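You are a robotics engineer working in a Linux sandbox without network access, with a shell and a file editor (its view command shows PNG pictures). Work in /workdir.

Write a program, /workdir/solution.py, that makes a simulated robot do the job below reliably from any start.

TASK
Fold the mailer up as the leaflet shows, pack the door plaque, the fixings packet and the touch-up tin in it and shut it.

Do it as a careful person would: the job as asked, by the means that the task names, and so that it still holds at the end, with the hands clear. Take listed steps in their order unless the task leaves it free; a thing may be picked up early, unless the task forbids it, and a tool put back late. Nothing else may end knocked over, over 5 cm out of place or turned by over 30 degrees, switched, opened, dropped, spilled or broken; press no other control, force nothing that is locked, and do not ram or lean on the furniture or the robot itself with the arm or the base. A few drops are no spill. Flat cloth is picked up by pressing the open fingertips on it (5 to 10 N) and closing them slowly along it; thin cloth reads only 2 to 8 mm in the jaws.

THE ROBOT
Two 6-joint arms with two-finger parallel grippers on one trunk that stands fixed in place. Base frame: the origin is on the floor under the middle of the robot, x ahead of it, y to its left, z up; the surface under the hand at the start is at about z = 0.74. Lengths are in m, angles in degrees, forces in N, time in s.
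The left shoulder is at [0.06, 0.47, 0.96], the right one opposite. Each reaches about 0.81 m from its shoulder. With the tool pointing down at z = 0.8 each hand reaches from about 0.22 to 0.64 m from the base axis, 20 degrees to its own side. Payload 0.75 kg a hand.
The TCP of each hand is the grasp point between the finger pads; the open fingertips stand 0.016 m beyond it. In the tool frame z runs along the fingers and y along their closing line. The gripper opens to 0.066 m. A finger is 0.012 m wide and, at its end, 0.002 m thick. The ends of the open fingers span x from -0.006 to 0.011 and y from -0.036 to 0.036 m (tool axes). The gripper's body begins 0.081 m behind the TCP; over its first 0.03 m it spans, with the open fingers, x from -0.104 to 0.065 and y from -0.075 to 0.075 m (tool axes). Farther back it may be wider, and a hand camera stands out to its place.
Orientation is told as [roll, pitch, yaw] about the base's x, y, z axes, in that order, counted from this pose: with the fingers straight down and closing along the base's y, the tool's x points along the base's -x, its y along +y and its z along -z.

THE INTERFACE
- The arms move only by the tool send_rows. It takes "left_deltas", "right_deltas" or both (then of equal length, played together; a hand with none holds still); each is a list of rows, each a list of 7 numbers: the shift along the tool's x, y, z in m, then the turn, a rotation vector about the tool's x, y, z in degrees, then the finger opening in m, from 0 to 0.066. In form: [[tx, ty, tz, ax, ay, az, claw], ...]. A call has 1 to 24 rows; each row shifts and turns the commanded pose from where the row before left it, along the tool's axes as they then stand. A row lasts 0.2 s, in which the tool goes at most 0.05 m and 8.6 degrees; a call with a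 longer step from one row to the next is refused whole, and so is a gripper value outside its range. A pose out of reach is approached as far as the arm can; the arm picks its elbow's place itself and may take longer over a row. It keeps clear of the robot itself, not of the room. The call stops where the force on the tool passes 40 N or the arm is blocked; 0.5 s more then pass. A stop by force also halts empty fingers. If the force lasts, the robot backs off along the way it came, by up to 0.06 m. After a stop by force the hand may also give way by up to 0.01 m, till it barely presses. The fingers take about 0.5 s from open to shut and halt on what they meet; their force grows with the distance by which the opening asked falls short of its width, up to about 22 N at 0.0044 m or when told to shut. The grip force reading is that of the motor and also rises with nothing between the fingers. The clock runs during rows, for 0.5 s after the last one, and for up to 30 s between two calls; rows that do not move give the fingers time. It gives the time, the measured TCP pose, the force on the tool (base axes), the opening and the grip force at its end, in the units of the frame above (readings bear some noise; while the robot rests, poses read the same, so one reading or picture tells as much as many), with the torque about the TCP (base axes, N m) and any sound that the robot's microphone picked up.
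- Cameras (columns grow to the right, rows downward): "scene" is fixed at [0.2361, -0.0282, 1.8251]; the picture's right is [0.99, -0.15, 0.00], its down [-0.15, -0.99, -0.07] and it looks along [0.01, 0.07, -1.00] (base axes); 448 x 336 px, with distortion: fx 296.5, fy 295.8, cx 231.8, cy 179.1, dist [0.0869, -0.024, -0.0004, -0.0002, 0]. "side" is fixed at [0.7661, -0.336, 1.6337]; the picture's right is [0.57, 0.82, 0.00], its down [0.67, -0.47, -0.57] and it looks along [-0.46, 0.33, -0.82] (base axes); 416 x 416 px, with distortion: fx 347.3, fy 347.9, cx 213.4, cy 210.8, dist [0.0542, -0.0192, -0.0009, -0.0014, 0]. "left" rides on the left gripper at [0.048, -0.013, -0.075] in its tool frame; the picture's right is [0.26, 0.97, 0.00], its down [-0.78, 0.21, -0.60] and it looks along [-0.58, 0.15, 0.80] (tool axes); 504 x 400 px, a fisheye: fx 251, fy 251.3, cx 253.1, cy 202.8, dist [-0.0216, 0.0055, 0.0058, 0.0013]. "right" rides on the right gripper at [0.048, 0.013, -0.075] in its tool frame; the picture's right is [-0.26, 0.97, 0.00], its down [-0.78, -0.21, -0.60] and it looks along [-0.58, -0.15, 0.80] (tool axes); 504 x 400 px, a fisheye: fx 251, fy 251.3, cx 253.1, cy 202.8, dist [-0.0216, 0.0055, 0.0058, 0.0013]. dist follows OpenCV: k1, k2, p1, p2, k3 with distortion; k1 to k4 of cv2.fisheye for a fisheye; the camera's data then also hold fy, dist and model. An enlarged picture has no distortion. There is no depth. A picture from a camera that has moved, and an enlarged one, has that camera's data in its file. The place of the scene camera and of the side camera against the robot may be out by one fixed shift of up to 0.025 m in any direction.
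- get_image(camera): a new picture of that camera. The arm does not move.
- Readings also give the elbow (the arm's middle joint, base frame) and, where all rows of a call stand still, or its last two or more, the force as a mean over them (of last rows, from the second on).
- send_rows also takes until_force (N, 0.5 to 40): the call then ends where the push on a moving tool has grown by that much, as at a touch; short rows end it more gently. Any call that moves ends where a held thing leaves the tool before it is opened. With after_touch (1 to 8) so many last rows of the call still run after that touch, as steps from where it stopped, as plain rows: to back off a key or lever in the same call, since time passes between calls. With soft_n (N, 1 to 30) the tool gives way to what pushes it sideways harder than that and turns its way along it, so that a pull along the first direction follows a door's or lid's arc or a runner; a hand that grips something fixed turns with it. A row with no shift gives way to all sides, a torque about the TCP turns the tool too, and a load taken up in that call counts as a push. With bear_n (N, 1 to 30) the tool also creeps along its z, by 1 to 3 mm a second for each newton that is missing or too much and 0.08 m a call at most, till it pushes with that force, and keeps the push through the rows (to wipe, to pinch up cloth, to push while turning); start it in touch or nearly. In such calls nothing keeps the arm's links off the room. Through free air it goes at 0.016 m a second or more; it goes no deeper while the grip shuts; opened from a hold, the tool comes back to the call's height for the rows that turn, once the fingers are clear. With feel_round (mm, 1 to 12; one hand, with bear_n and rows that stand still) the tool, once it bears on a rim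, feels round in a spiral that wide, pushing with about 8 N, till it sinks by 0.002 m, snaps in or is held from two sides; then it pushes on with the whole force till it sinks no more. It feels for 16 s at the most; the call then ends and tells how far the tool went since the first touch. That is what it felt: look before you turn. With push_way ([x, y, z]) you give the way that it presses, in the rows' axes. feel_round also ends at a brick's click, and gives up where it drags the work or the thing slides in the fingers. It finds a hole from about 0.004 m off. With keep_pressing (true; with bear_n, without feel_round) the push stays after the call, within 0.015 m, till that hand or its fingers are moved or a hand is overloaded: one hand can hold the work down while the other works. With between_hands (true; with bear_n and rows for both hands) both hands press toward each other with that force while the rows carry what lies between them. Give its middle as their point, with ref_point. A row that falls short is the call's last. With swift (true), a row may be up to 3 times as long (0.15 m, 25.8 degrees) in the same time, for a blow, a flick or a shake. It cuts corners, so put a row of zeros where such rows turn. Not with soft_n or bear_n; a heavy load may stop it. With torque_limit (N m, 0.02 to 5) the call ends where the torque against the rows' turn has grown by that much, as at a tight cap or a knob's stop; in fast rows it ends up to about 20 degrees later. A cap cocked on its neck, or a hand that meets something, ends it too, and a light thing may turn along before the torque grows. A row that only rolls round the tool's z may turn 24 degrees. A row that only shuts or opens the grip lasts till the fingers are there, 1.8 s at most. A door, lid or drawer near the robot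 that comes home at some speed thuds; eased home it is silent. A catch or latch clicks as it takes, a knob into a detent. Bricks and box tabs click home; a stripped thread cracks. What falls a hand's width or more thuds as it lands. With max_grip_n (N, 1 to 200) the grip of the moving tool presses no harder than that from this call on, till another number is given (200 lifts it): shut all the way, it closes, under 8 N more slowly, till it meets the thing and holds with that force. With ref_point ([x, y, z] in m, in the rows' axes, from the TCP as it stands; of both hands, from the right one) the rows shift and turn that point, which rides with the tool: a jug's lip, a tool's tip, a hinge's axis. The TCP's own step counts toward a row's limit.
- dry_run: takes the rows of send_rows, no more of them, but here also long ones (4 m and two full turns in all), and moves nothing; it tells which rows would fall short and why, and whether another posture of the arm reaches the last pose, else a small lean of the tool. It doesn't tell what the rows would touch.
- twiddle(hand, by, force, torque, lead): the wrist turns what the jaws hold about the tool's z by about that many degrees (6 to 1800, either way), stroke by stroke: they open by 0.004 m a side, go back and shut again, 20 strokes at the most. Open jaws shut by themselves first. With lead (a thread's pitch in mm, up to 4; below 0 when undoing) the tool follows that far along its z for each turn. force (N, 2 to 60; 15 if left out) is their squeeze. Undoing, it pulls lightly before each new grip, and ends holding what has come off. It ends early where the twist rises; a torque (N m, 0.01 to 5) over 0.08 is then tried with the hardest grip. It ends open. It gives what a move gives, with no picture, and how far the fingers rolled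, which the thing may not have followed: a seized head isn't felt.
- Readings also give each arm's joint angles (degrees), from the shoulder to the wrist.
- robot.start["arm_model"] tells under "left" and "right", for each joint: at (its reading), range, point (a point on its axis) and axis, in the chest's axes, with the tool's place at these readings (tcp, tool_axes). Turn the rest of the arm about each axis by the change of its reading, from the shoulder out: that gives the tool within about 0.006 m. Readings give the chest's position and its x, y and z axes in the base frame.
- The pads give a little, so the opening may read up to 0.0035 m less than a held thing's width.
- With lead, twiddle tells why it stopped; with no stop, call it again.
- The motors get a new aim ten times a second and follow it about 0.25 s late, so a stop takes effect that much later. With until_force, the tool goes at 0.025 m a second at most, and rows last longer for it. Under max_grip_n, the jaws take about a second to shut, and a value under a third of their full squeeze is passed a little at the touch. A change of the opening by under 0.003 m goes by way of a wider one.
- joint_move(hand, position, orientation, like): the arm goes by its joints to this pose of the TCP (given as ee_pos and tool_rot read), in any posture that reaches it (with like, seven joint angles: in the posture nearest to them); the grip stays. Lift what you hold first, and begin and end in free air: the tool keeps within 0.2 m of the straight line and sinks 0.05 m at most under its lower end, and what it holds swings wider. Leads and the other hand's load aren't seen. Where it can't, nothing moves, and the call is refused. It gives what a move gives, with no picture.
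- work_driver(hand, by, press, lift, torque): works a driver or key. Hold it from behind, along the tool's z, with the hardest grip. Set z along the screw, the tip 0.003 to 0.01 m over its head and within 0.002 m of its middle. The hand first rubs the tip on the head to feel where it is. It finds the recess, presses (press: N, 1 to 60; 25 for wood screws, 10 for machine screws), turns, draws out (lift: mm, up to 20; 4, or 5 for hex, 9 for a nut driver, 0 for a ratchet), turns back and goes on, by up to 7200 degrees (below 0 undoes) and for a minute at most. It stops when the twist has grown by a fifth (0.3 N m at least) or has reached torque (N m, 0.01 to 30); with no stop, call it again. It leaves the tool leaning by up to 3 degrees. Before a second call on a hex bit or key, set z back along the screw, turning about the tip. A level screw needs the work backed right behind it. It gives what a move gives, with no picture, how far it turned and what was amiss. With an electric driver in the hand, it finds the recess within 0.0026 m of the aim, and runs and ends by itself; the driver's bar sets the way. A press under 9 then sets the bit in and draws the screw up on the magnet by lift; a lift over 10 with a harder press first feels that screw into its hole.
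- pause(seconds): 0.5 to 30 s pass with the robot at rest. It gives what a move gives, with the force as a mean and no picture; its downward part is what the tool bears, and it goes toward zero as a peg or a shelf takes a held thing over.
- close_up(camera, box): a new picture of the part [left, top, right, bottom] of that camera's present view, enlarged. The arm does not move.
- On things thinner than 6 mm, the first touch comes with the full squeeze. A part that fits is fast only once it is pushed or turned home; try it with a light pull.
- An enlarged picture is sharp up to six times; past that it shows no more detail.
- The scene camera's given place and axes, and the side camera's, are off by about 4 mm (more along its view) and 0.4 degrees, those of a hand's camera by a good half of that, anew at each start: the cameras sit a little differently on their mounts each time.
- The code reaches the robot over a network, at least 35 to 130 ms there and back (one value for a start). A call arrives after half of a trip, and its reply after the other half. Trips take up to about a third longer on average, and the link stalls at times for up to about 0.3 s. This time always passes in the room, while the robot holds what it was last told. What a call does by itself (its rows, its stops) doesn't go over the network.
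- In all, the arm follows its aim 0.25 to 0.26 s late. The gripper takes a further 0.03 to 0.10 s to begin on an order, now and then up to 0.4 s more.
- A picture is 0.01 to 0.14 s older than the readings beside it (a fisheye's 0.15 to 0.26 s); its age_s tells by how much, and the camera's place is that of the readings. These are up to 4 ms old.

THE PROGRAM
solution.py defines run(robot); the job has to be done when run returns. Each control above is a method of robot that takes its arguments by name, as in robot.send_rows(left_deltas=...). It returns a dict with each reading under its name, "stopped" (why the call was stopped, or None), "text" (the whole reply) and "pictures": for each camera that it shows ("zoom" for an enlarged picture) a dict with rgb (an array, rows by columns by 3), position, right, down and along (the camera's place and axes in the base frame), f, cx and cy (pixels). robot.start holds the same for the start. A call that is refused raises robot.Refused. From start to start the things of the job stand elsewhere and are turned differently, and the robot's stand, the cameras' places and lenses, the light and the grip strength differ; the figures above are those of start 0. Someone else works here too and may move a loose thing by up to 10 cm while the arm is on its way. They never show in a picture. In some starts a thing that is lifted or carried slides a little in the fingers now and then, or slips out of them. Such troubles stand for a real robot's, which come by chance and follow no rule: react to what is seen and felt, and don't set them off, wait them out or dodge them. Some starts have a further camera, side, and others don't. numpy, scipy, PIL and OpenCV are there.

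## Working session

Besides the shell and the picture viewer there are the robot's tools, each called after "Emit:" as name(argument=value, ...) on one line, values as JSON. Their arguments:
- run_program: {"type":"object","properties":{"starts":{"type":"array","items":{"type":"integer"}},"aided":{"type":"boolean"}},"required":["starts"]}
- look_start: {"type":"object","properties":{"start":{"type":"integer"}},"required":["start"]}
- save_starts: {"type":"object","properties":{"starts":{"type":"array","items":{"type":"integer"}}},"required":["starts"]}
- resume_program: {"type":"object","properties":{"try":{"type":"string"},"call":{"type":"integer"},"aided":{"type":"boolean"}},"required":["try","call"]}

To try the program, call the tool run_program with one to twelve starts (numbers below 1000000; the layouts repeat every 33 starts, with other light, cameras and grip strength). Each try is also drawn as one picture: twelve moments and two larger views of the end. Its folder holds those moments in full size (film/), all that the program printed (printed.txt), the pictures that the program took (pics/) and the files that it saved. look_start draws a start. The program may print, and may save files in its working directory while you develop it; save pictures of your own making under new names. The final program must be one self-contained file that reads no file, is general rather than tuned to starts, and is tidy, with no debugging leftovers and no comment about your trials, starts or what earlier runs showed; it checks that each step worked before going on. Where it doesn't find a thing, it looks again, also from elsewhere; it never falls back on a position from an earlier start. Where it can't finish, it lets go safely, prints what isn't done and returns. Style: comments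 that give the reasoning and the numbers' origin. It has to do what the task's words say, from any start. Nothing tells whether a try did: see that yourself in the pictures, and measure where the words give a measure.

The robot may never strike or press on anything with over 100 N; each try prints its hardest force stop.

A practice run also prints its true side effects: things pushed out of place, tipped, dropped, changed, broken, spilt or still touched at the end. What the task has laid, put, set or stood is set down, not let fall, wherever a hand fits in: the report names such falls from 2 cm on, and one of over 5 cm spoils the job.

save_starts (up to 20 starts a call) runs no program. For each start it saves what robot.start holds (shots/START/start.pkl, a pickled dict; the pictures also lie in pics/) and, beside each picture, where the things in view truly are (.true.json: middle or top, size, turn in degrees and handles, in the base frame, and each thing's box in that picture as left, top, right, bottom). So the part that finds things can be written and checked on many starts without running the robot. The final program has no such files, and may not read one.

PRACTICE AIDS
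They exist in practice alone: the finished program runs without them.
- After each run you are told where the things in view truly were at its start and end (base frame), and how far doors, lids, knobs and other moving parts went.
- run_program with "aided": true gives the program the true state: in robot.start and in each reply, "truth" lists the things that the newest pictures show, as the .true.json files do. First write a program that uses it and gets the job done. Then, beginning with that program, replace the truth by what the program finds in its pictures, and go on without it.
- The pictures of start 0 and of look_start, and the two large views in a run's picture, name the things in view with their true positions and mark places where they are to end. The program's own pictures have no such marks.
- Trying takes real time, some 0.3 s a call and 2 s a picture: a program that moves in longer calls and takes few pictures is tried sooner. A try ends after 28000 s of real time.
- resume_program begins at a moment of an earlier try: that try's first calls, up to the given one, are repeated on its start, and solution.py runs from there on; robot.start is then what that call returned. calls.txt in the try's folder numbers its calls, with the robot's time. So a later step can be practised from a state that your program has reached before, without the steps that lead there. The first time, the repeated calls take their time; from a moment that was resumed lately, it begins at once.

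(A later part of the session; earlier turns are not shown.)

Emit:
run_program(starts=[2], aided=true)

```text
start 2: the program ran to its end; ended at 1 s after 7 calls; force stops 0; side effects: none; picture: runs/003_start2/film.png
truly, at the start (base frame, m): mailer middle [0.341, -0.007, 0.741], turned -122.0 degrees; door plaque middle [0.405, 0.362, 0.748], turned -95.0 degrees; mailer inside top [0.344, -0.009, 0.743], turned -122.0 degrees; fixings packet middle [0.349, -0.301, 0.748], turned -12.0 degrees; touch-up tin middle [0.465, -0.303, 0.748], turned -112.0 degrees; mailer right lid wing middle [0.429, -0.188, 0.741], turned to 0.0 degrees (shut 90.0, open 0.0); mailer left front ear middle [0.329, 0.135, 0.741], turned to -0.0 degrees (shut 90.0, open 0.0); mailer front wall middle [0.268, 0.039, 0.741], turned to 0.0 degrees (shut 90.0, open 0.0); mailer right back ear middle [0.352, -0.149, 0.741], turned to 0.0 degrees (shut 90.0, open 0.0); mailer left outer wall middle [0.408, 0.1, 0.741], turned to -0.0 degrees (shut 90.0, open 0.0); mailer right inner wall middle [0.236, -0.174, 0.741], turned to 0.0 degrees (shut 90.0, open 0.0); mailer right wall top middle [0.254, -0.144, 0.741], turned to 0.0 degrees (shut 90.0, open 0.0); mailer left wall top middle [0.427, 0.13, 0.741], turned to 0.0 degrees (shut 90.0, open 0.0); mailer right outer wall middle [0.274, -0.114, 0.741], turned to -0.0 degrees (shut 90.0, open 0.0); mailer lid middle [0.486, -0.098, 0.741], turned to -0.0 degrees (shut 90.0, open 0.0); mailer right front ear middle [0.208, -0.058, 0.741], turned to -0.0 degrees (shut 90.0, open 0.0)
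truly, at the end (base frame, m): mailer middle [0.341, -0.007, 0.741], turned -122.0 degrees; door plaque middle [0.405, 0.362, 0.748], turned -95.0 degrees; mailer inside top [0.344, -0.009, 0.743], turned -122.0 degrees; fixings packet middle [0.349, -0.301, 0.748], turned -12.0 degrees; touch-up tin middle [0.465, -0.303, 0.748], turned -112.0 degrees; mailer right lid wing middle [0.429, -0.188, 0.741], turned to 0.0 degrees (shut 90.0, open 0.0); mailer left front ear middle [0.329, 0.135, 0.741], turned to -0.0 degrees (shut 90.0, open 0.0); mailer front wall middle [0.268, 0.039, 0.741], turned to 0.0 degrees (shut 90.0, open 0.0); mailer right back ear middle [0.352, -0.149, 0.741], turned to 0.0 degrees (shut 90.0, open 0.0); mailer left outer wall middle [0.408, 0.1, 0.741], turned to -0.0 degrees (shut 90.0, open 0.0); mailer right inner wall middle [0.236, -0.174, 0.741], turned to 0.0 degrees (shut 90.0, open 0.0); mailer right wall top middle [0.254, -0.144, 0.741], turned to 0.0 degrees (shut 90.0, open 0.0); mailer left wall top middle [0.427, 0.13, 0.741], turned to 0.0 degrees (shut 90.0, open 0.0); mailer right outer wall middle [0.274, -0.114, 0.741], turned to -0.0 degrees (shut 90.0, open 0.0); mailer lid middle [0.486, -0.098, 0.741], turned to -0.0 degrees (shut 90.0, open 0.0); mailer right front ear middle [0.208, -0.058, 0.741], turned to -0.0 degrees (shut 90.0, open 0.0)
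truly, parts that move: mailer right lid wing turns from 90 (shut) to 0 (open) degrees: 0 at the start, 0 to 0 on the way, 0 at the end; mailer left front ear turns from 90 (shut) to 0 (open) degrees: -0 at the start, -0 to -0 on the way, -0 at the end; mailer front wall turns from 90 (shut) to 0 (open) degrees: 0 at the start, 0 to 0 on the way, 0 at the end; mailer right back ear turns from 90 (shut) to 0 (open) degrees: 0 at the start, 0 to 0 on the way, 0 at the end; mailer left outer wall turns from 90 (shut) to 0 (open) degrees: -0 at the start, -0 to -0 on the way, -0 at the end; mailer right inner wall turns from 90 (shut) to 0 (open) degrees: 0 at the start, 0 to 0 on the way, 0 at the end; mailer right wall top turns from 90 (shut) to 0 (open) degrees: 0 at the start, 0 to 0 on the way, 0 at the end; mailer left wall top turns from 90 (shut) to 0 (open) degrees: 0 at the start, 0 to 0 on the way, 0 at the end
1], 'handles': [[0.425, -0.214, 0.741]], 'moves': 'turns', 'axis': [-0.85, 0.53, 0.0], 'pivot': [0.441, -0.167, 0.741], 'now': 0.0, 'shut_open': [90.0, 0.0]}
{'name': 'mailer left front ear', 'centre': [0.329, 0.135, 0.741], 'handles': [[0.342, 0.148, 0.741]], 'moves': 'turns', 'axis': [0.85, -0.53, 0.0], 'pivot': [0.315, 0.116, 0.741], 'now': -0.0, 'shut_open': [90.0, 0.0]}
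{'name': 'mailer front wall', 'centre': [0.268, 0.039, 0.741], 'moves': 'turns', 'axis': [0.53, 0.85, 0.0], 'pivot': [0.295, 0.022, 0.741], 'now': 0.0, 'shut_open': [90.0, 0.0]}
{'name': 'mailer right back ear', 'centre': [0.352, -0.149, 0.741], 'handles': [[0.339, -0.162, 0.741]], 'moves': 'turns', 'axis': [-0.85, 0.53, 0.0], 'pivot': [0.367, -0.13, 0.741], 'now': 0.0, 'shut_open': [90.0, 0.0]}
{'name': 'mailer left outer wall', 'centre': [0.408, 0.1, 0.741], 'moves': 'turns', 'axis': [0.85, -0.53, 0.0], 'pivot': [0.39, 0.072, 0.741], 'now': -0.0, 'shut_open': [90.0, 0.0]}
{'name': 'mailer right inner wall', 'centre': [0.236, -0.174, 0.741], 'handles': [[0.223, -0.194, 0.741]], 'moves': 'turns', 'axis': [-0.85, 0.53, 0.0], 'pivot': [0.253, -0.147, 0.741], 'now': 0.0, 'shut_open': [90.0, 0.0]}
{'name': 'mailer right wall top', 'centre': [0.254, -0.144, 0.741], 'moves': 'turns', 'axis': [-0.85, 0.53, 0.0], 'pivot': [0.256, -0.141, 0.741], 'now': 0.0, 'shut_open': [90.0, 0.0]}
{'name': 'mailer left wall top', 'centre': [0.427, 0.13, 0.741], 'moves': 'turns', 'axis': [0.85, -0.53, 0.0], 'pivot': [0.425, 0.127, 0.741], 'now': 0.0, 'shut_open': [90.0, 0.0]}
{'name': 'mailer right outer wall', 'centre': [0.274, -0.114, 0.741], 'moves': 'turns', 'axis': [-0.85, 0.53, 0.0], 'pivot': [0.291, -0.086, 0.741], 'now': -0.0, 'shut_open': [90.0, 0.0]}
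{'name': 'mailer lid', 'centre': [0.486, -0.098, 0.741], 'moves': 'turns', 'axis': [-0.53, -0.85, 0.0], 'pivot': [0.441, -0.07, 0.741], 'now': -0.0, 'shut_open': [90.0, 0.0]}
{'name': 'mailer right front ear', 'centre': [0.208, -0.058, 0.741], 'handles': [[0.202, -0.075, 0.741]], 'moves': 'turns', 'axis': [-0.85, 0.53, 0.0], 'pivot': [0.219, -0.037, 0.741], 'now': -0.0, 'shut_open': [90.0, 0.0]}
2.40 times; it has an f, cx and cy of its own
{'position': array([ 0.0305, -0.1152,  2.0493]), 'right': array([ 0.5182, -0.8553,  0.    ]), 'down': array([-0.8134, -0.4929, -0.3089]), 'along': array([ 0.2642,  0.1601, -0.9511]), 'f': 1133.0, 'cx': -32.4, 'cy': 425.5, 'age_s': 0.04} (333, 448, 3)
taken dict_keys(['stopped', 'text', 'taken', 'truth', 'pictures'])
```

```bash
cd /workdir; ls -R runs | head -50; cat runs/003_start2/calls.txt; head -3 runs/003_start2/printed.txt | cut -c1-600; python3 -c "
from PIL import Image
import glob
fs=sorted(glob.glob('runs/003_start2/pics/*zoom*.png'));print(fs)
W=Image.new('RGB',(448*3,400*2))
for i,f in enumerate(fs): W.paste(Image.open(f),(448*(i%3),400*(i//3)))
W.save('view/a.png')"
```

```text
runs:
003_start2

runs/003_start2:
calls.txt
film
film.png
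pics
printed.txt
solution.py

runs/003_start2/film:
00_0s.png
01_0s.png
02_0s.png
03_0s.png
04_0s.png
05_0s.png
06_1s.png
07_1s.png
08_1s.png
09_1s.png
10_1s.png
11_1s.png

runs/003_start2/pics:
000_left.json
000_left.png
000_right.json
000_right.png
000_scene.json
000_scene.png
000_side.json
000_side.png
001_zoom.json
001_zoom.png
002_zoom.json
002_zoom.png
003_zoom.json
003_zoom.png
004_zoom.json
004_zoom.png
005_zoom.json
005_zoom.png
006_zoom.json
006_zoom.png
007_right.json
007_right.png
1 0.1 s close_up
2 0.2 s close_up
3 0.2 s close_up
4 0.3 s close_up
5 0.4 s close_up
6 0.5 s close_up
7 0.5 s get_image
['Refused', 'start']
{'name': 'mailer', 'centre': [0.341, -0.007, 0.741], 'size': [0.186, 0.108, 0.003], 'yaw': -122.0, 'tilt': 0, 'foot_top_z': [0.74, 0.743]}
{'name': 'door plaque', 'centre': [0.405, 0.362, 0.748], 'size': [0.11, 0.055, 0.016], 'yaw': -95.0, 'tilt': 0, 'foot_top_z': [0.74, 0.756]}
['runs/003_start2/pics/001_zoom.png', 'runs/003_start2/pics/002_zoom.png', 'runs/003_start2/pics/003_zoom.png', 'runs/003_start2/pics/004_zoom.png', 'runs/003_start2/pics/005_zoom.png', 'runs/003_start2/pics/006_zoom.png']
```

View /workdir/view/a.png

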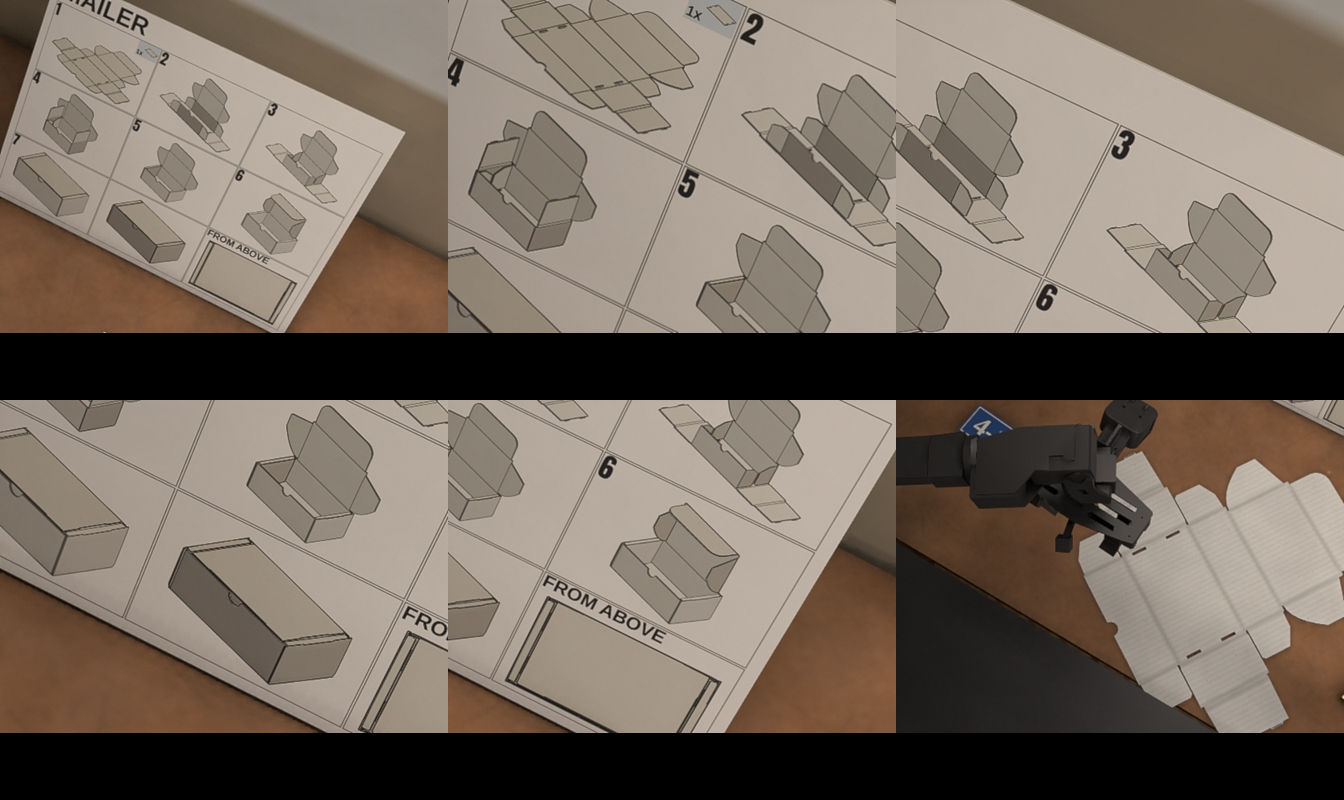

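View /workdir/runs/003_start2/film.png

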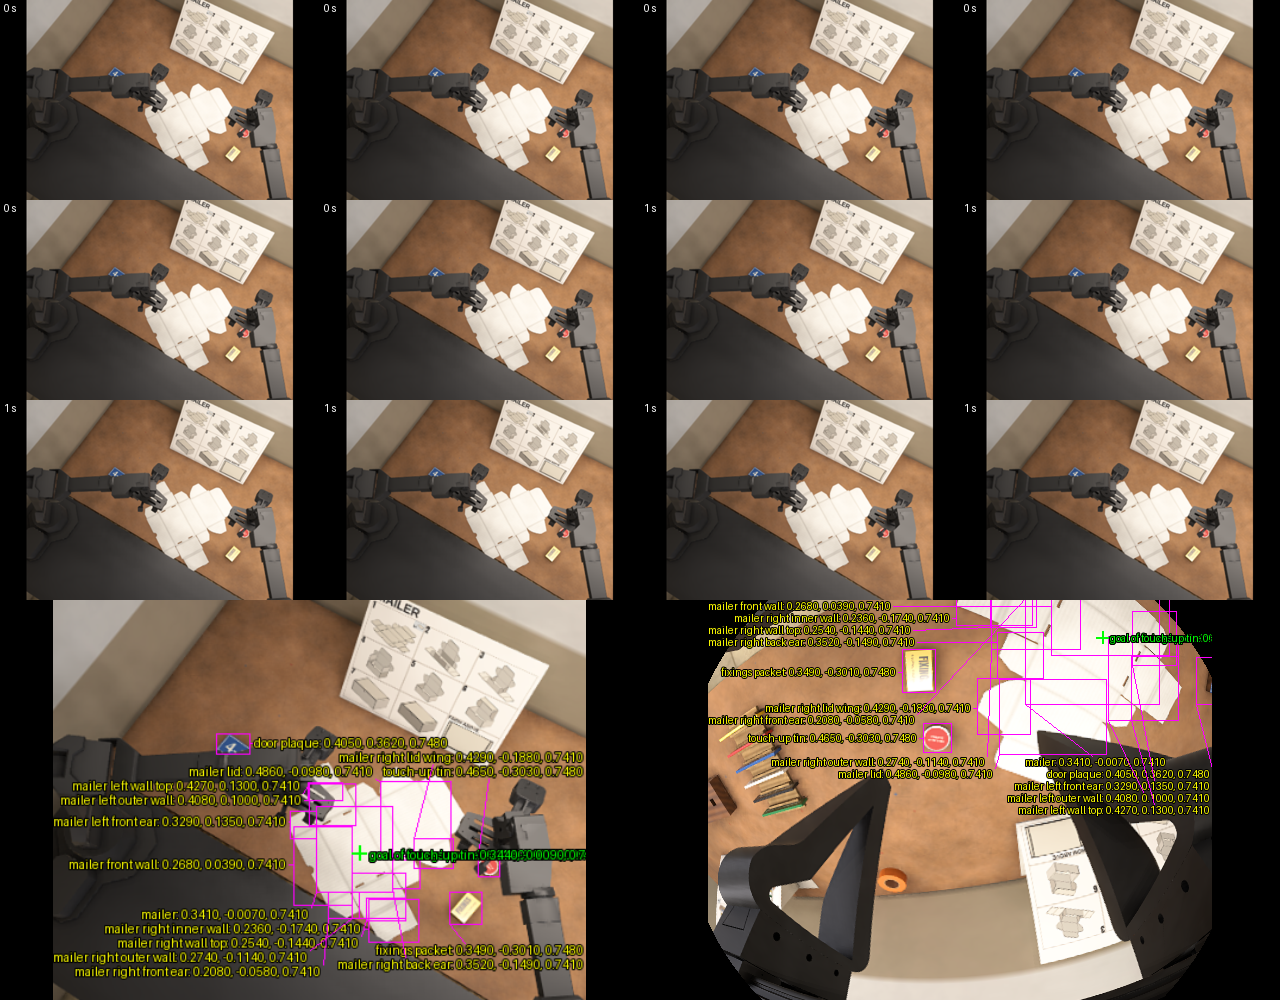

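```bash
cd /workdir; cat > tools/geo.py <<'E'
import json,glob,pickle,numpy as np,collections
acc=collections.defaultdict(list)
for s in range(33):
    T={}
    for f in glob.glob(f'shots/{s}/pics/*.true.json'):
        for t in json.load(open(f))['things']: T[t['name']]=t
    m=T['mailer']
    # refine yaw using far-away centres
    yaw=np.radians(m['yaw']); c=np.array(m['centre'])
    R=np.array([[np.cos(yaw),-np.sin(yaw),0],[np.sin(yaw),np.cos(yaw),0],[0,0,1]])
    for n,t in T.items():
        if not n.startswith('mailer'): continue
        for k in ('centre','pivot','top'):
            if k in t: acc[n,k].append(R.T@(np.array(t[k])-c))
        if 'handles' in t: acc[n,'handle'].append(R.T@(np.array(t['handles'][0])-c))
        if 'axis' in t: acc[n,'axis'].append(R.T@np.array(t['axis'])/1000)
for k in sorted(acc): print(k,len(acc[k]),np.round(np.mean(acc[k],0)*1000,1),np.round(np.std(acc[k],0)*1000,1))
E
python3 tools/geo.py
```

```text
('mailer', 'centre') 33 [0. 0. 0.] [0. 0. 0.]
('mailer back wall', 'axis') 25 [ 1. -0.  0.] [0. 0. 0.]
('mailer back wall', 'centre') 25 [ 0.1 86.6  0. ] [0.6 0.4 0. ]
('mailer back wall', 'pivot') 25 [ 0.1 54.   0. ] [0.3 0.4 0. ]
('mailer front wall', 'axis') 19 [-1. -0.  0.] [0. 0. 0.]
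('mailer front wall', 'centre') 19 [  0.3 -86.3   0. ] [0.5 0.3 0. ]
('mailer front wall', 'pivot') 19 [  0.2 -54.    0. ] [0.5 0.3 0. ]
('mailer inside', 'top') 33 [0.1 3.9 2. ] [0.4 0.4 0.2]
('mailer left back ear', 'axis') 29 [0. 1. 0.] [0. 0. 0.]
('mailer left back ear', 'centre') 29 [-113.9   85.1    0. ] [0.5 0.7 0. ]
('mailer left back ear', 'handle') 29 [-131.8   81.2    0. ] [0.5 0.7 0. ]
('mailer left back ear', 'pivot') 29 [-89.9  87.3   0. ] [0.5 0.5 0. ]
('mailer left front ear', 'axis') 24 [0. 1. 0.] [0. 0. 0.]
('mailer left front ear', 'centre') 24 [-113.7  -85.2    0. ] [0.6 0.6 0. ]
('mailer left front ear', 'handle') 24 [-131.7  -81.3    0. ] [0.7 0.8 0. ]
('mailer left front ear', 'pivot') 24 [-89.9 -87.2   0. ] [0.7 0.5 0. ]
('mailer left inner wall', 'axis') 26 [0. 1. 0.] [0. 0. 0.]
('mailer left inner wall', 'centre') 26 [-197.    -0.2    0. ] [0.4 1.1 0. ]
('mailer left inner wall', 'handle') 26 [-2.213e+02 -1.000e-01  0.000e+00] [0.4 1.1 0. ]
('mailer left inner wall', 'pivot') 26 [-1.65e+02 -1.00e-01  0.00e+00] [0.4 1.  0. ]
('mailer left lid wing', 'axis') 17 [-0.  1.  0.] [0. 0. 0.]
('mailer left lid wing', 'centre') 17 [-105.9  171.5    0. ] [0.9 0.7 0. ]
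('mailer left lid wing', 'handle') 17 [-130.   181.8    0. ] [0.9 0.7 0. ]
('mailer left lid wing', 'pivot') 17 [-81.9 169.6   0. ] [0.9 0.5 0. ]
('mailer left outer wall', 'axis') 33 [0. 1. 0.] [0. 0. 0.]
('mailer left outer wall', 'centre') 33 [-1.26e+02 -1.00e-01  0.00e+00] [0.4 0.7 0. ]
('mailer left outer wall', 'pivot') 33 [-93.2   0.    0. ] [0.4 0.6 0. ]
('mailer left wall top', 'axis') 32 [0. 1. 0.] [0. 0. 0.]
('mailer left wall top', 'centre') 32 [-1.618e+02 -1.000e-01  0.000e+00] [0.4 0.9 0. ]
('mailer left wall top', 'pivot') 32 [-158.3   -0.     0. ] [0.4 0.8 0. ]
('mailer lid', 'axis') 18 [ 1. -0.  0.] [0. 0. 0.]
('mailer lid', 'centre') 18 [  0.  171.3   0. ] [0.8 0.4 0. ]
('mailer lid', 'pivot') 18 [  0.  118.9   0. ] [0.7 0.4 0. ]
('mailer right back ear', 'axis') 25 [ 0. -1.  0.] [0. 0. 0.]
('mailer right back ear', 'centre') 25 [113.8  85.2   0. ] [0.5 0.8 0. ]
('mailer right back ear', 'handle') 25 [132.   81.3   0. ] [0.5 0.8 0. ]
('mailer right back ear', 'pivot') 25 [89.9 87.4  0. ] [0.5 0.6 0. ]
('mailer right front ear', 'axis') 15 [-0. -1.  0.] [0. 0. 0.]
('mailer right front ear', 'centre') 15 [113.7 -85.3   0. ] [0.6 0.6 0. ]
('mailer right front ear', 'handle') 15 [131.7 -81.4   0. ] [0.6 0.7 0. ]
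('mailer right front ear', 'pivot') 15 [ 89.7 -87.4   0. ] [0.7 0.6 0. ]
('mailer right inner wall', 'axis') 29 [-0. -1.  0.] [0. 0. 0.]
('mailer right inner wall', 'centre') 29 [197.2   0.   -0. ] [0.5 1.1 0.2]
('mailer right inner wall', 'handle') 29 [221.4   0.   -0. ] [0.5 1.2 0.2]
('mailer right inner wall', 'pivot') 29 [ 1.653e+02 -1.000e-01  0.000e+00] [0.4 0.9 0. ]
('mailer right lid wing', 'axis') 13 [ 0. -1.  0.] [0. 0. 0.]
('mailer right lid wing', 'centre') 13 [105.7 171.5   0. ] [0.8 0.6 0. ]
('mailer right lid wing', 'handle') 13 [129.8 182.    0. ] [0.9 0.8 0. ]
('mailer right lid wing', 'pivot') 13 [ 81.9 169.9   0. ] [0.9 0.5 0. ]
('mailer right outer wall', 'axis') 25 [-0. -1.  0.] [0. 0. 0.]
('mailer right outer wall', 'centre') 25 [126.1   0.    0. ] [0.3 0.8 0. ]
('mailer right outer wall', 'pivot') 25 [93.5  0.1  0. ] [0.4 0.5 0. ]
('mailer right wall top', 'axis') 27 [-0. -1.  0.] [0. 0. 0.]
('mailer right wall top', 'centre') 27 [161.9   0.    0. ] [0.4 0.9 0. ]
('mailer right wall top', 'pivot') 27 [ 1.584e+02 -1.000e-01  0.000e+00] [0.3 0.9 0. ]
('mailer tuck flap', 'axis') 6 [1. 0. 0.] [0. 0. 0.]
('mailer tuck flap', 'centre') 6 [1.000e-01 2.525e+02 0.000e+00] [1.3 0.3 0. ]
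('mailer tuck flap', 'handle') 6 [-1.000e-01  2.735e+02  0.000e+00] [1.4 0.3 0. ]
('mailer tuck flap', 'pivot') 6 [-1.000e-01  2.236e+02  0.000e+00] [1.1 0.3 0. ]
```

```bash
cd /workdir; cat > lib0.py <<'E'
import numpy as np, time
from scipy.spatial.transform import Rotation as Rot
np.set_printoptions(precision=4,suppress=True,linewidth=200)
R0=np.diag([-1.,1,-1])
def rpy2R(a): return Rot.from_euler('xyz',a,degrees=True).as_matrix()@R0
def R2rpy(R): return Rot.from_matrix(R@R0).as_euler('xyz',degrees=True)
class Bot:
    def __init__(s,robot):
        s.r=robot; s.last=robot.start
        s.cmd={h:[np.array(s.last[h+'_ee_pos']),rpy2R(s.last[h+'_tool_rot']),min(.066,s.last[h+'_opening'])] for h in('left','right')}
    def meas(s,h): return np.array(s.last[h+'_ee_pos']),rpy2R(s.last[h+'_tool_rot'])
    def path(s,h,wps,step=.03,ang=7):
        p,R,g=s.cmd[h]; out=[]
        for w in wps:
            p2=p if w[0] is None else np.array(w[0],float); R2=R if w[1] is None else w[1]; g2=g if len(w)<3 or w[2] is None else w[2]
            rv=Rot.from_matrix(R.T@R2).as_rotvec()
            n=int(max(1,np.ceil(np.linalg.norm(p2-p)/step),np.ceil(np.degrees(np.linalg.norm(rv))/ang)))
            for i in range(1,n+1): out.append((p+(p2-p)*i/n,R@Rot.from_rotvec(rv*i/n).as_matrix(),g2))
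            p,R,g=p2,R2,g2
        return out
    def go(s,left=None,right=None,step=.03,ang=7,**kw):
        P={h:s.path(h,w,step,ang) for h,w in(('left',left),('right',right)) if w}
        n=max(map(len,P.values()))
        for h in P: P[h]+= [P[h][-1]]*(n-len(P[h]))
        for k in range(0,n,24):
            a={}
            for h in P:
                p,R,g=s.cmd[h]; rows=[]
                for p2,R2,g2 in P[h][k:k+24]:
                    rows.append([*map(float,R.T@(p2-p)),*map(float,Rot.from_matrix(R.T@R2).as_rotvec(degrees=True)),float(g2)]); p,R,g=p2,R2,g2
                a[h+'_deltas']=rows; s.cmd[h]=[p,R,g]
            s.last=s.r.send_rows(**a,**kw)
            if s.last['stopped']: print('STOP',s.last['stopped']); break
        return s.last
    def show(s,tag=''):
        for h in('left','right'):
            p,R=s.meas(h); c=s.cmd[h]
            print(tag,h,'t',s.last['time'],'p',p,'err mm',((p-c[0])*1000).round(1),'rot err',Rot.from_matrix(R@c[1].T).as_rotvec(degrees=True).round(1),'F',s.last[h+'_wrist_force'],'open',s.last[h+'_opening'])
E
cat > solution.py <<'E'
import sys; sys.path.insert(0,'/workdir')
from lib0 import *
def run(robot):
    b=Bot(robot); t0=time.time()
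    D=rpy2R([0,0,0])
    r=b.go(left=[([.3,.35,1.0],D)],right=[([.3,-.35,1.0],D)]); b.show(); print(time.time()-t0)
    print(r['text'],r.keys(),r.get('pictures',{}).keys())
    r=b.go(left=[(None,None)]); b.show()
    r=robot.get_image(camera='scene');print(time.time()-t0)
    for box in ([150,110,330,245],[150,110,240,178],[235,110,325,178],[150,175,240,243],[235,175,325,243]):
        robot.close_up(camera='scene',box=box)
    print(time.time()-t0)
    # left hand low, right hand looks at it
    r=b.go(left=[([.36,.05,.85],D)],right=[([.3,-.18,.92],rpy2R([0,-30,70]))]); b.show()
    robot.get_image(camera='right'); robot.get_image(camera='side'); robot.get_image(camera='left')
    for i in range(4):
        r=b.go(left=[(b.cmd['left'][0]+[0,0,-.002],None)]); b.show()
    for i in range(4):
        r=b.go(left=[(b.cmd['left'][0]+[0,0,.002],None)]); b.show()
    print(time.time()-t0)
E
```

```text
(no output)
```

Emit:
run_program(starts=[27], aided=true)

```text
start 27: the program ran to its end; ended at 13 s after 20 calls; force stops 0; side effects: none; picture: runs/004_start27/film.png
truly, at the start (base frame, m): mailer middle [0.324, -0.002, 0.741], turned -87.0 degrees; door plaque middle [0.3, 0.336, 0.748], turned 127.0 degrees; mailer inside top [0.328, -0.002, 0.743], turned -87.0 degrees; fixings packet middle [0.381, -0.291, 0.748], turned 132.0 degrees; touch-up tin middle [0.486, -0.314, 0.748], turned -162.0 degrees; mailer left back ear middle [0.403, 0.116, 0.741], turned to 0.0 degrees (shut 90.0, open 0.0); mailer left lid wing middle [0.49, 0.112, 0.741], turned to 0.0 degrees (shut 90.0, open 0.0); mailer left outer wall middle [0.317, 0.124, 0.741], turned to -0.0 degrees (shut 90.0, open 0.0); mailer left wall top middle [0.316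, 0.16, 0.741], turned to 0.0 degrees (shut 90.0, open 0.0); mailer back wall middle [0.41, 0.002, 0.741], turned to -0.0 degrees (shut 90.0, open 0.0); mailer left inner wall middle [0.314, 0.195, 0.741], turned to 0.0 degrees (shut 90.0, open 0.0); mailer lid middle [0.495, 0.006, 0.741], turned to -0.0 degrees (shut 90.0, open 0.0); mailer left front ear middle [0.233, 0.107, 0.741], turned to -0.0 degrees (shut 90.0, open 0.0); mailer tuck flap middle [0.576, 0.011, 0.741], turned to -0.0 degrees (shut 90.0, open 0.0); mailer front wall middle [0.238, -0.006, 0.741], turned to 0.0 degrees (shut 90.0, open 0.0); mailer right back ear middle [0.414, -0.111, 0.741], turned to 0.0 degrees (shut 90.0, open 0.0)
truly, at the end (base frame, m): mailer middle [0.324, -0.002, 0.741], turned -87.0 degrees; door plaque middle [0.3, 0.336, 0.748], turned 127.0 degrees; mailer inside top [0.328, -0.002, 0.743], turned -87.0 degrees; fixings packet middle [0.381, -0.291, 0.748], turned 132.0 degrees; touch-up tin middle [0.486, -0.314, 0.748], turned -162.0 degrees; mailer back wall middle [0.41, 0.002, 0.741], turned to -0.0 degrees (shut 90.0, open 0.0); mailer left back ear middle [0.403, 0.116, 0.741], turned to 0.0 degrees (shut 90.0, open 0.0); mailer left outer wall middle [0.317, 0.124, 0.741], turned to -0.0 degrees (shut 90.0, open 0.0); mailer left wall top middle [0.316, 0.16, 0.741], turned to 0.0 degrees (shut 90.0, open 0.0); mailer lid middle [0.495, 0.006, 0.741], turned to -0.0 degrees (shut 90.0, open 0.0); mailer left lid wing middle [0.49, 0.112, 0.741], turned to 0.0 degrees (shut 90.0, open 0.0); mailer front wall middle [0.238, -0.006, 0.741], turned to 0.0 degrees (shut 90.0, open 0.0); mailer left front ear middle [0.233, 0.107, 0.741], turned to -0.0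 degrees (shut 90.0, open 0.0); mailer right inner wall middle [0.334, -0.199, 0.741], turned to 0.0 degrees (shut 90.0, open 0.0); mailer right wall top middle [0.332, -0.164, 0.741], turned to 0.0 degrees (shut 90.0, open 0.0); mailer left inner wall middle [0.314, 0.195, 0.741], turned to 0.0 degrees (shut 90.0, open 0.0)
truly, parts that move: mailer left back ear turns from 90 (shut) to 0 (open) degrees: 0 at the start, 0 to 0 on the way, 0 at the end; mailer left lid wing turns from 90 (shut) to 0 (open) degrees: 0 at the start, 0 to 0 on the way, 0 at the end; mailer left outer wall turns from 90 (shut) to 0 (open) degrees: -0 at the start, -0 to -0 on the way, -0 at the end; mailer left wall top turns from 90 (shut) to 0 (open) degrees: 0 at the start, 0 to 0 on the way, 0 at the end; mailer back wall turns from 90 (shut) to 0 (open) degrees: -0 at the start, -0 to -0 on the way, -0 at the end; mailer left inner wall turns from 90 (shut) to 0 (open) degrees: 0 at the start, 0 to 0 on the way, 0 at the end; mailer lid turns from 90 (shut) to 0 (open) degrees: -0 at the start, -0 to -0 on the way, -0 at the end; mailer left front ear turns from 90 (shut) to 0 (open) degrees: -0 at the start, -0 to -0 on the way, -0 at the end
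on', 'chest axes', 'truth', 'pictures']) dict_keys([])
 left t 3.2 p [0.301  0.3486 0.9975] err mm [ 1.  -1.4 -2.5] rot err [-0.3  0.2  0.2] F [10.8, -7.0, 1.5] open 0.0662
 right t 3.2 p [ 0.3002 -0.3498  0.9988] err mm [ 0.2  0.2 -1.2] rot err [-0.2  0.4  0.2] F [8.7, 5.3, 2.4] open 0.0662
3.6590843200683594
7.775206565856934
 left t 6.7 p [0.36   0.0519 0.8551] err mm [0.  1.9 5.1] rot err [-0.3 -0.2  0.1] F [-11.4, 16.6, -1.4] open 0.0662
 right t 6.7 p [ 0.3022 -0.182   0.9254] err mm [ 2.2 -2.   5.4] rot err [ 0.3 -0.9 -0. ] F [1.2, -0.6, 7.4] open 0.0662
 left t 7.7 p [0.3609 0.0502 0.8544] err mm [0.9 0.2 6.4] rot err [-0.3 -0.2  0.1] F [-7.5, 11.1, 0.9] open 0.0662
 right t 7.7 p [ 0.3021 -0.1821  0.9251] err mm [ 2.1 -2.1  5.1] rot err [ 0.4 -0.8  0. ] F [0.9, 0.0, 6.5] open 0.0662
 left t 8.4 p [0.3611 0.0502 0.8532] err mm [1.1 0.2 7.2] rot err [-0.3 -0.2  0.1] F [-4.0, 6.4, 3.8] open 0.0662
 right t 8.4 p [ 0.3019 -0.1823  0.924 ] err mm [ 1.9 -2.3  4. ] rot err [ 0.3 -0.7 -0.1] F [-0.8, -2.2, 4.8] open 0.0662
 left t 9.2 p [0.3611 0.0497 0.8515] err mm [ 1.1 -0.3  7.5] rot err [-0.3 -0.2  0.1] F [-3.7, 6.3, 3.9] open 0.0662
 right t 9.2 p [ 0.3018 -0.1823  0.9239] err mm [ 1.8 -2.3  3.9] rot err [ 0.3 -0.7 -0.1] F [-1.0, -2.4, 4.9] open 0.0662
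 left t 10.0 p [0.3614 0.0491 0.8495] err mm [ 1.4 -0.9  7.5] rot err [-0.3 -0.3  0.1] F [-2.5, 4.8, 3.3] open 0.0662
 right t 10.0 p [ 0.3018 -0.1823  0.9238] err mm [ 1.8 -2.3  3.8] rot err [ 0.3 -0.7 -0.1] F [-0.7, -2.1, 5.2] open 0.0662
 left t 10.8 p [0.3613 0.049  0.8492] err mm [ 1.3 -1.   5.2] rot err [-0.3 -0.3  0.1] F [-3.0, 5.4, 3.3] open 0.0662
 right t 10.8 p [ 0.3017 -0.1823  0.9237] err mm [ 1.7 -2.3  3.7] rot err [ 0.3 -0.7 -0.1] F [-0.8, -1.5, 3.7] open 0.0662
 left t 11.6 p [0.3612 0.049  0.8492] err mm [ 1.2 -1.   3.2] rot err [-0.3 -0.3  0.1] F [-4.2, 6.7, 0.1] open 0.0662
 right t 11.6 p [ 0.3017 -0.1823  0.9236] err mm [ 1.7 -2.3  3.6] rot err [ 0.2 -0.7 -0.1] F [-1.3, -2.1, 3.8] open 0.0662
 left t 12.3 p [0.3602 0.0504 0.8491] err mm [0.2 0.4 1.1] rot err [-0.   0.   0.1] F [-8.0, 10.4, -2.0] open 0.0662
 right t 12.3 p [ 0.3016 -0.1823  0.9235] err mm [ 1.6 -2.3  3.5] rot err [ 0.2 -0.7 -0.1] F [-1.5, -2.1, 4.0] open 0.0662
 left t 13.1 p [0.36   0.0509 0.8494] err mm [ 0.   0.9 -0.6] rot err [0.2 0.1 0.1] F [-8.0, 11.9, -2.2] open 0.0662
 right t 13.1 p [ 0.3016 -0.1823  0.9235] err mm [ 1.6 -2.3  3.5] rot err [ 0.2 -0.6 -0. ] F [-1.2, -2.0, 3.9] open 0.0662
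21.665563106536865
```

```bash
cd /workdir; head -32 runs/004_start27/printed.txt | cut -c1-400; cat > tools/mont.py <<'E'
import sys
from PIL import Image, ImageDraw
# mont.py out cols scale files...
out,cols,sc=sys.argv[1],int(sys.argv[2]),float(sys.argv[3]); fs=sys.argv[4:]
ims=[Image.open(f).convert('RGB') for f in fs]
ims=[im.resize((int(im.width*sc),int(im.height*sc)),Image.LANCZOS) for im in ims]
w=max(i.width for i in ims);h=max(i.height for i in ims)
W=Image.new('RGB',(w*min(cols,len(ims)),h*((len(ims)+cols-1)//cols)))
for i,(im,f) in enumerate(zip(ims,fs)):
    ImageDraw.Draw(im).text((3,3),f.split('/')[-1][:-4],fill=(255,255,0)); W.paste(im,(w*(i%cols),h*(i//cols)))
W.save(out)
E
ls runs/004_start27/pics/*.png; python3 tools/mont.py view/a.png 3 1.1 $(ls runs/004_start27/pics/*.png | tail -n +5)
```

```text
 left t 2.4 p [0.3013 0.3475 0.998 ] err mm [ 1.3 -2.5 -2. ] rot err [-0.3  0.1  0.2] F [10.7, -6.0, 1.3] open 0.0662
 right t 2.4 p [ 0.3003 -0.3497  0.9988] err mm [ 0.3  0.3 -1.2] rot err [-0.2  0.4  0.2] F [10.1, 6.4, 3.5] open 0.0662
1.6077907085418701
time: 2.4
left_ee_pos: [0.3013, 0.3475, 0.998]
left_tool_rot: [-0.3, 0.1, 0.2]
left_wrist_force: [10.7, -6.0, 1.3]
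left_torque: [-0.1, -0.41, -0.01]
left_opening: 0.0662
left_gripper_force: 0.1
left_joint angles: [26.6, -15.3, 0.0, 118.3, 0.3, 77.0, 26.7]
left_elbow: [0.0397, 0.4791, 1.2617]
right_ee_pos: [0.3003, -0.3497, 0.9988]
right_tool_rot: [-0.2, 0.4, 0.2]
right_wrist_force: [10.1, 6.4, 3.5]
right_torque: [-0.23, 0.28, -0.03]
right_opening: 0.0662
right_gripper_force: 0.2
right_joint angles: [26.6, -15.4, 0.0, 118.2, 0.0, 77.7, 26.3]
right_elbow: [0.0385, -0.4791, 1.2694]
left joints allow a turn about the tool's z of: [200.0, -140.0]
right joints allow a turn about the tool's z of: [140.0, -200.0]
chest position: [-0.0, -0.0, 0.9602]
chest axes: [[1.0, 0.0, 0.0], [0.0, 1.0, 0.0], [0.0, 0.0, 1.0]] dict_keys(['stopped', 'text', 'time', 'left_ee_pos', 'left_tool_rot', 'left_wrist_force', 'left_torque', 'left_opening', 'left_gripper_force', 'left_joint angles', 'left_elbow', 'right_ee_pos', 'right_tool_rot', 'right_wrist_force', 'right_torque', 'right_opening', 'right_gripper_force', 'right_joint angles', 'right_elbow', "left join
 left t 3.2 p [0.301  0.3486 0.9975] err mm [ 1.  -1.4 -2.5] rot err [-0.3  0.2  0.2] F [10.8, -7.0, 1.5] open 0.0662
 right t 3.2 p [ 0.3002 -0.3498  0.9988] err mm [ 0.2  0.2 -1.2] rot err [-0.2  0.4  0.2] F [8.7, 5.3, 2.4] open 0.0662
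3.6590843200683594
7.775206565856934
 left t 6.7 p [0.36   0.0519 0.8551] err mm [0.  1.9 5.1] rot err [-0.3 -0.2  0.1] F [-11.4, 16.6, -1.4] open 0.0662
 right t 6.7 p [ 0.3022 -0.182   0.9254] err mm [ 2.2 -2.   5.4] rot err [ 0.3 -0.9 -0. ] F [1.2, -0.6, 7.4] open 0.0662
 left t 7.7 p [0.3609 0.0502 0.8544] err mm [0.9 0.2 6.4] rot err [-0.3 -0.2  0.1] F [-7.5, 11.1, 0.9] open 0.0662
 right t 7.7 p [ 0.3021 -0.1821  0.9251] err mm [ 2.1 -2.1  5.1] rot err [ 0.4 -0.8  0. ] F [0.9, 0.0, 6.5] open 0.0662
runs/004_start27/pics/000_left.png
runs/004_start27/pics/000_right.png
runs/004_start27/pics/000_scene.png
runs/004_start27/pics/000_side.png
runs/004_start27/pics/003_scene.png
runs/004_start27/pics/004_zoom.png
runs/004_start27/pics/005_zoom.png
runs/004_start27/pics/006_zoom.png
runs/004_start27/pics/007_zoom.png
runs/004_start27/pics/008_zoom.png
runs/004_start27/pics/010_right.png
runs/004_start27/pics/011_side.png
runs/004_start27/pics/012_left.png
```

View /workdir/view/a.png

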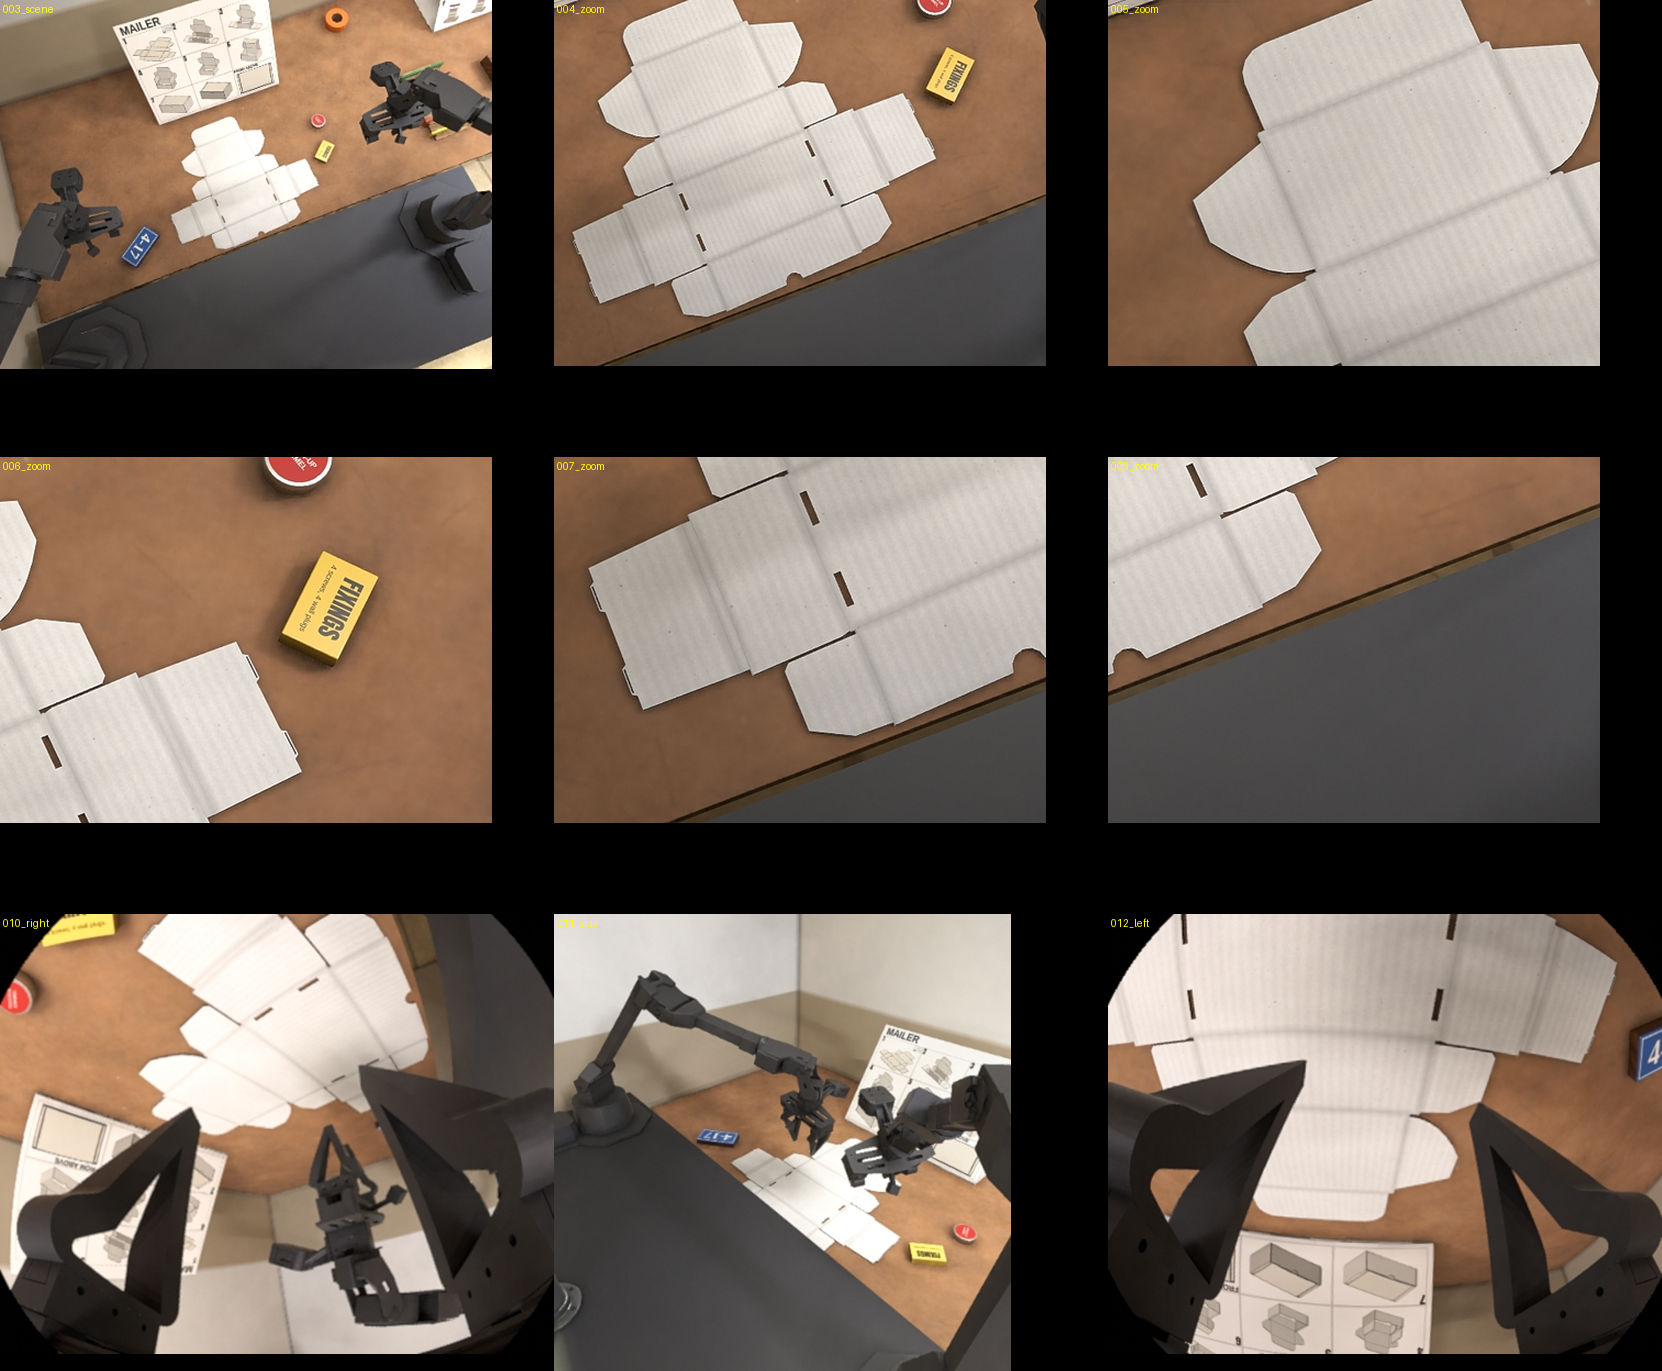

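```bash
cd /workdir; cat >> lib0.py <<'E'
import cv2
def project(c,P):
    P=np.atleast_2d(P)-c['position']; x=P@c['right'];y=P@c['down'];z=P@c['along']
    m=c.get('model'); fy=c.get('fy',c['f'])
    if m=='fisheye':
        r=np.hypot(x,y)+1e-12; th=np.arctan2(r,z); k=c['dist']
        d=th*(1+k[0]*th**2+k[1]*th**4+k[2]*th**6+k[3]*th**8); u,v=d*x/r,d*y/r
    else:
        u,v=x/z,y/z
        if m=='radial':
            k1,k2,p1,p2,k3=c['dist']; r2=u*u+v*v; s=1+k1*r2+k2*r2**2+k3*r2**3
            u,v=u*s+2*p1*u*v+p2*(r2+2*u*u),v*s+p1*(r2+2*v*v)+2*p2*u*v
    return np.stack([c['f']*u+c['cx'],fy*v+c['cy']],1)
def zoom(robot,cam,c,P,half):
    u,v=project(c,P)[0]; H,W=c['rgb'].shape[:2]
    hw=half; hh=half*H/W
    u=min(max(u,hw),W-hw); v=min(max(v,hh),H-hh)
    return robot.close_up(camera=cam,box=[int(u-hw),int(v-hh),int(u+hw),int(v+hh)])
def frame(z,y):
    z=np.array(z,float);z/=np.linalg.norm(z); y=np.array(y,float);y-=z*(y@z);y/=np.linalg.norm(y)
    return np.stack([np.cross(y,z),y,z],1)
E
cat > solution.py <<'E'
import sys; sys.path.insert(0,'/workdir')
from lib0 import *
import pickle
def run(robot):
    b=Bot(robot); t0=time.time()
    D=rpy2R([0,0,0]); sc=robot.start['pictures']['scene']; print(sc['position'])
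    b.go(left=[([.3,.35,1.0],D)],right=[([.3,-.35,1.0],D)])
    P=np.array([.45,0.05,1.1]); ray=P-sc['position']; ray/=np.linalg.norm(ray)
    z=np.array([.7,-.7,0]); z-=ray*(z@ray); z/=np.linalg.norm(z)
    y=np.cross(z,ray); 
    R=frame(z,y); print(R, R2rpy(R))
    log=[]
    for RR,g in((R,.066),(R,0),(R@Rot.from_euler('z',90,degrees=True).as_matrix(),0)):
        b.go(left=[(P,RR,g),(None,None),(None,None),(None,None)]); b.show()
        for dz,h in((-.05,37),(-.1,75)):
            r=zoom(robot,'scene',sc,P+dz*z,h); log.append((b.meas('left'),r['pictures']['zoom']))
        r=robot.get_image(camera='left'); log.append((b.meas('left'),r['pictures']['left']))
    pickle.dump(log,open('geo.pkl','wb'))
E
```

```text
(no output)
```

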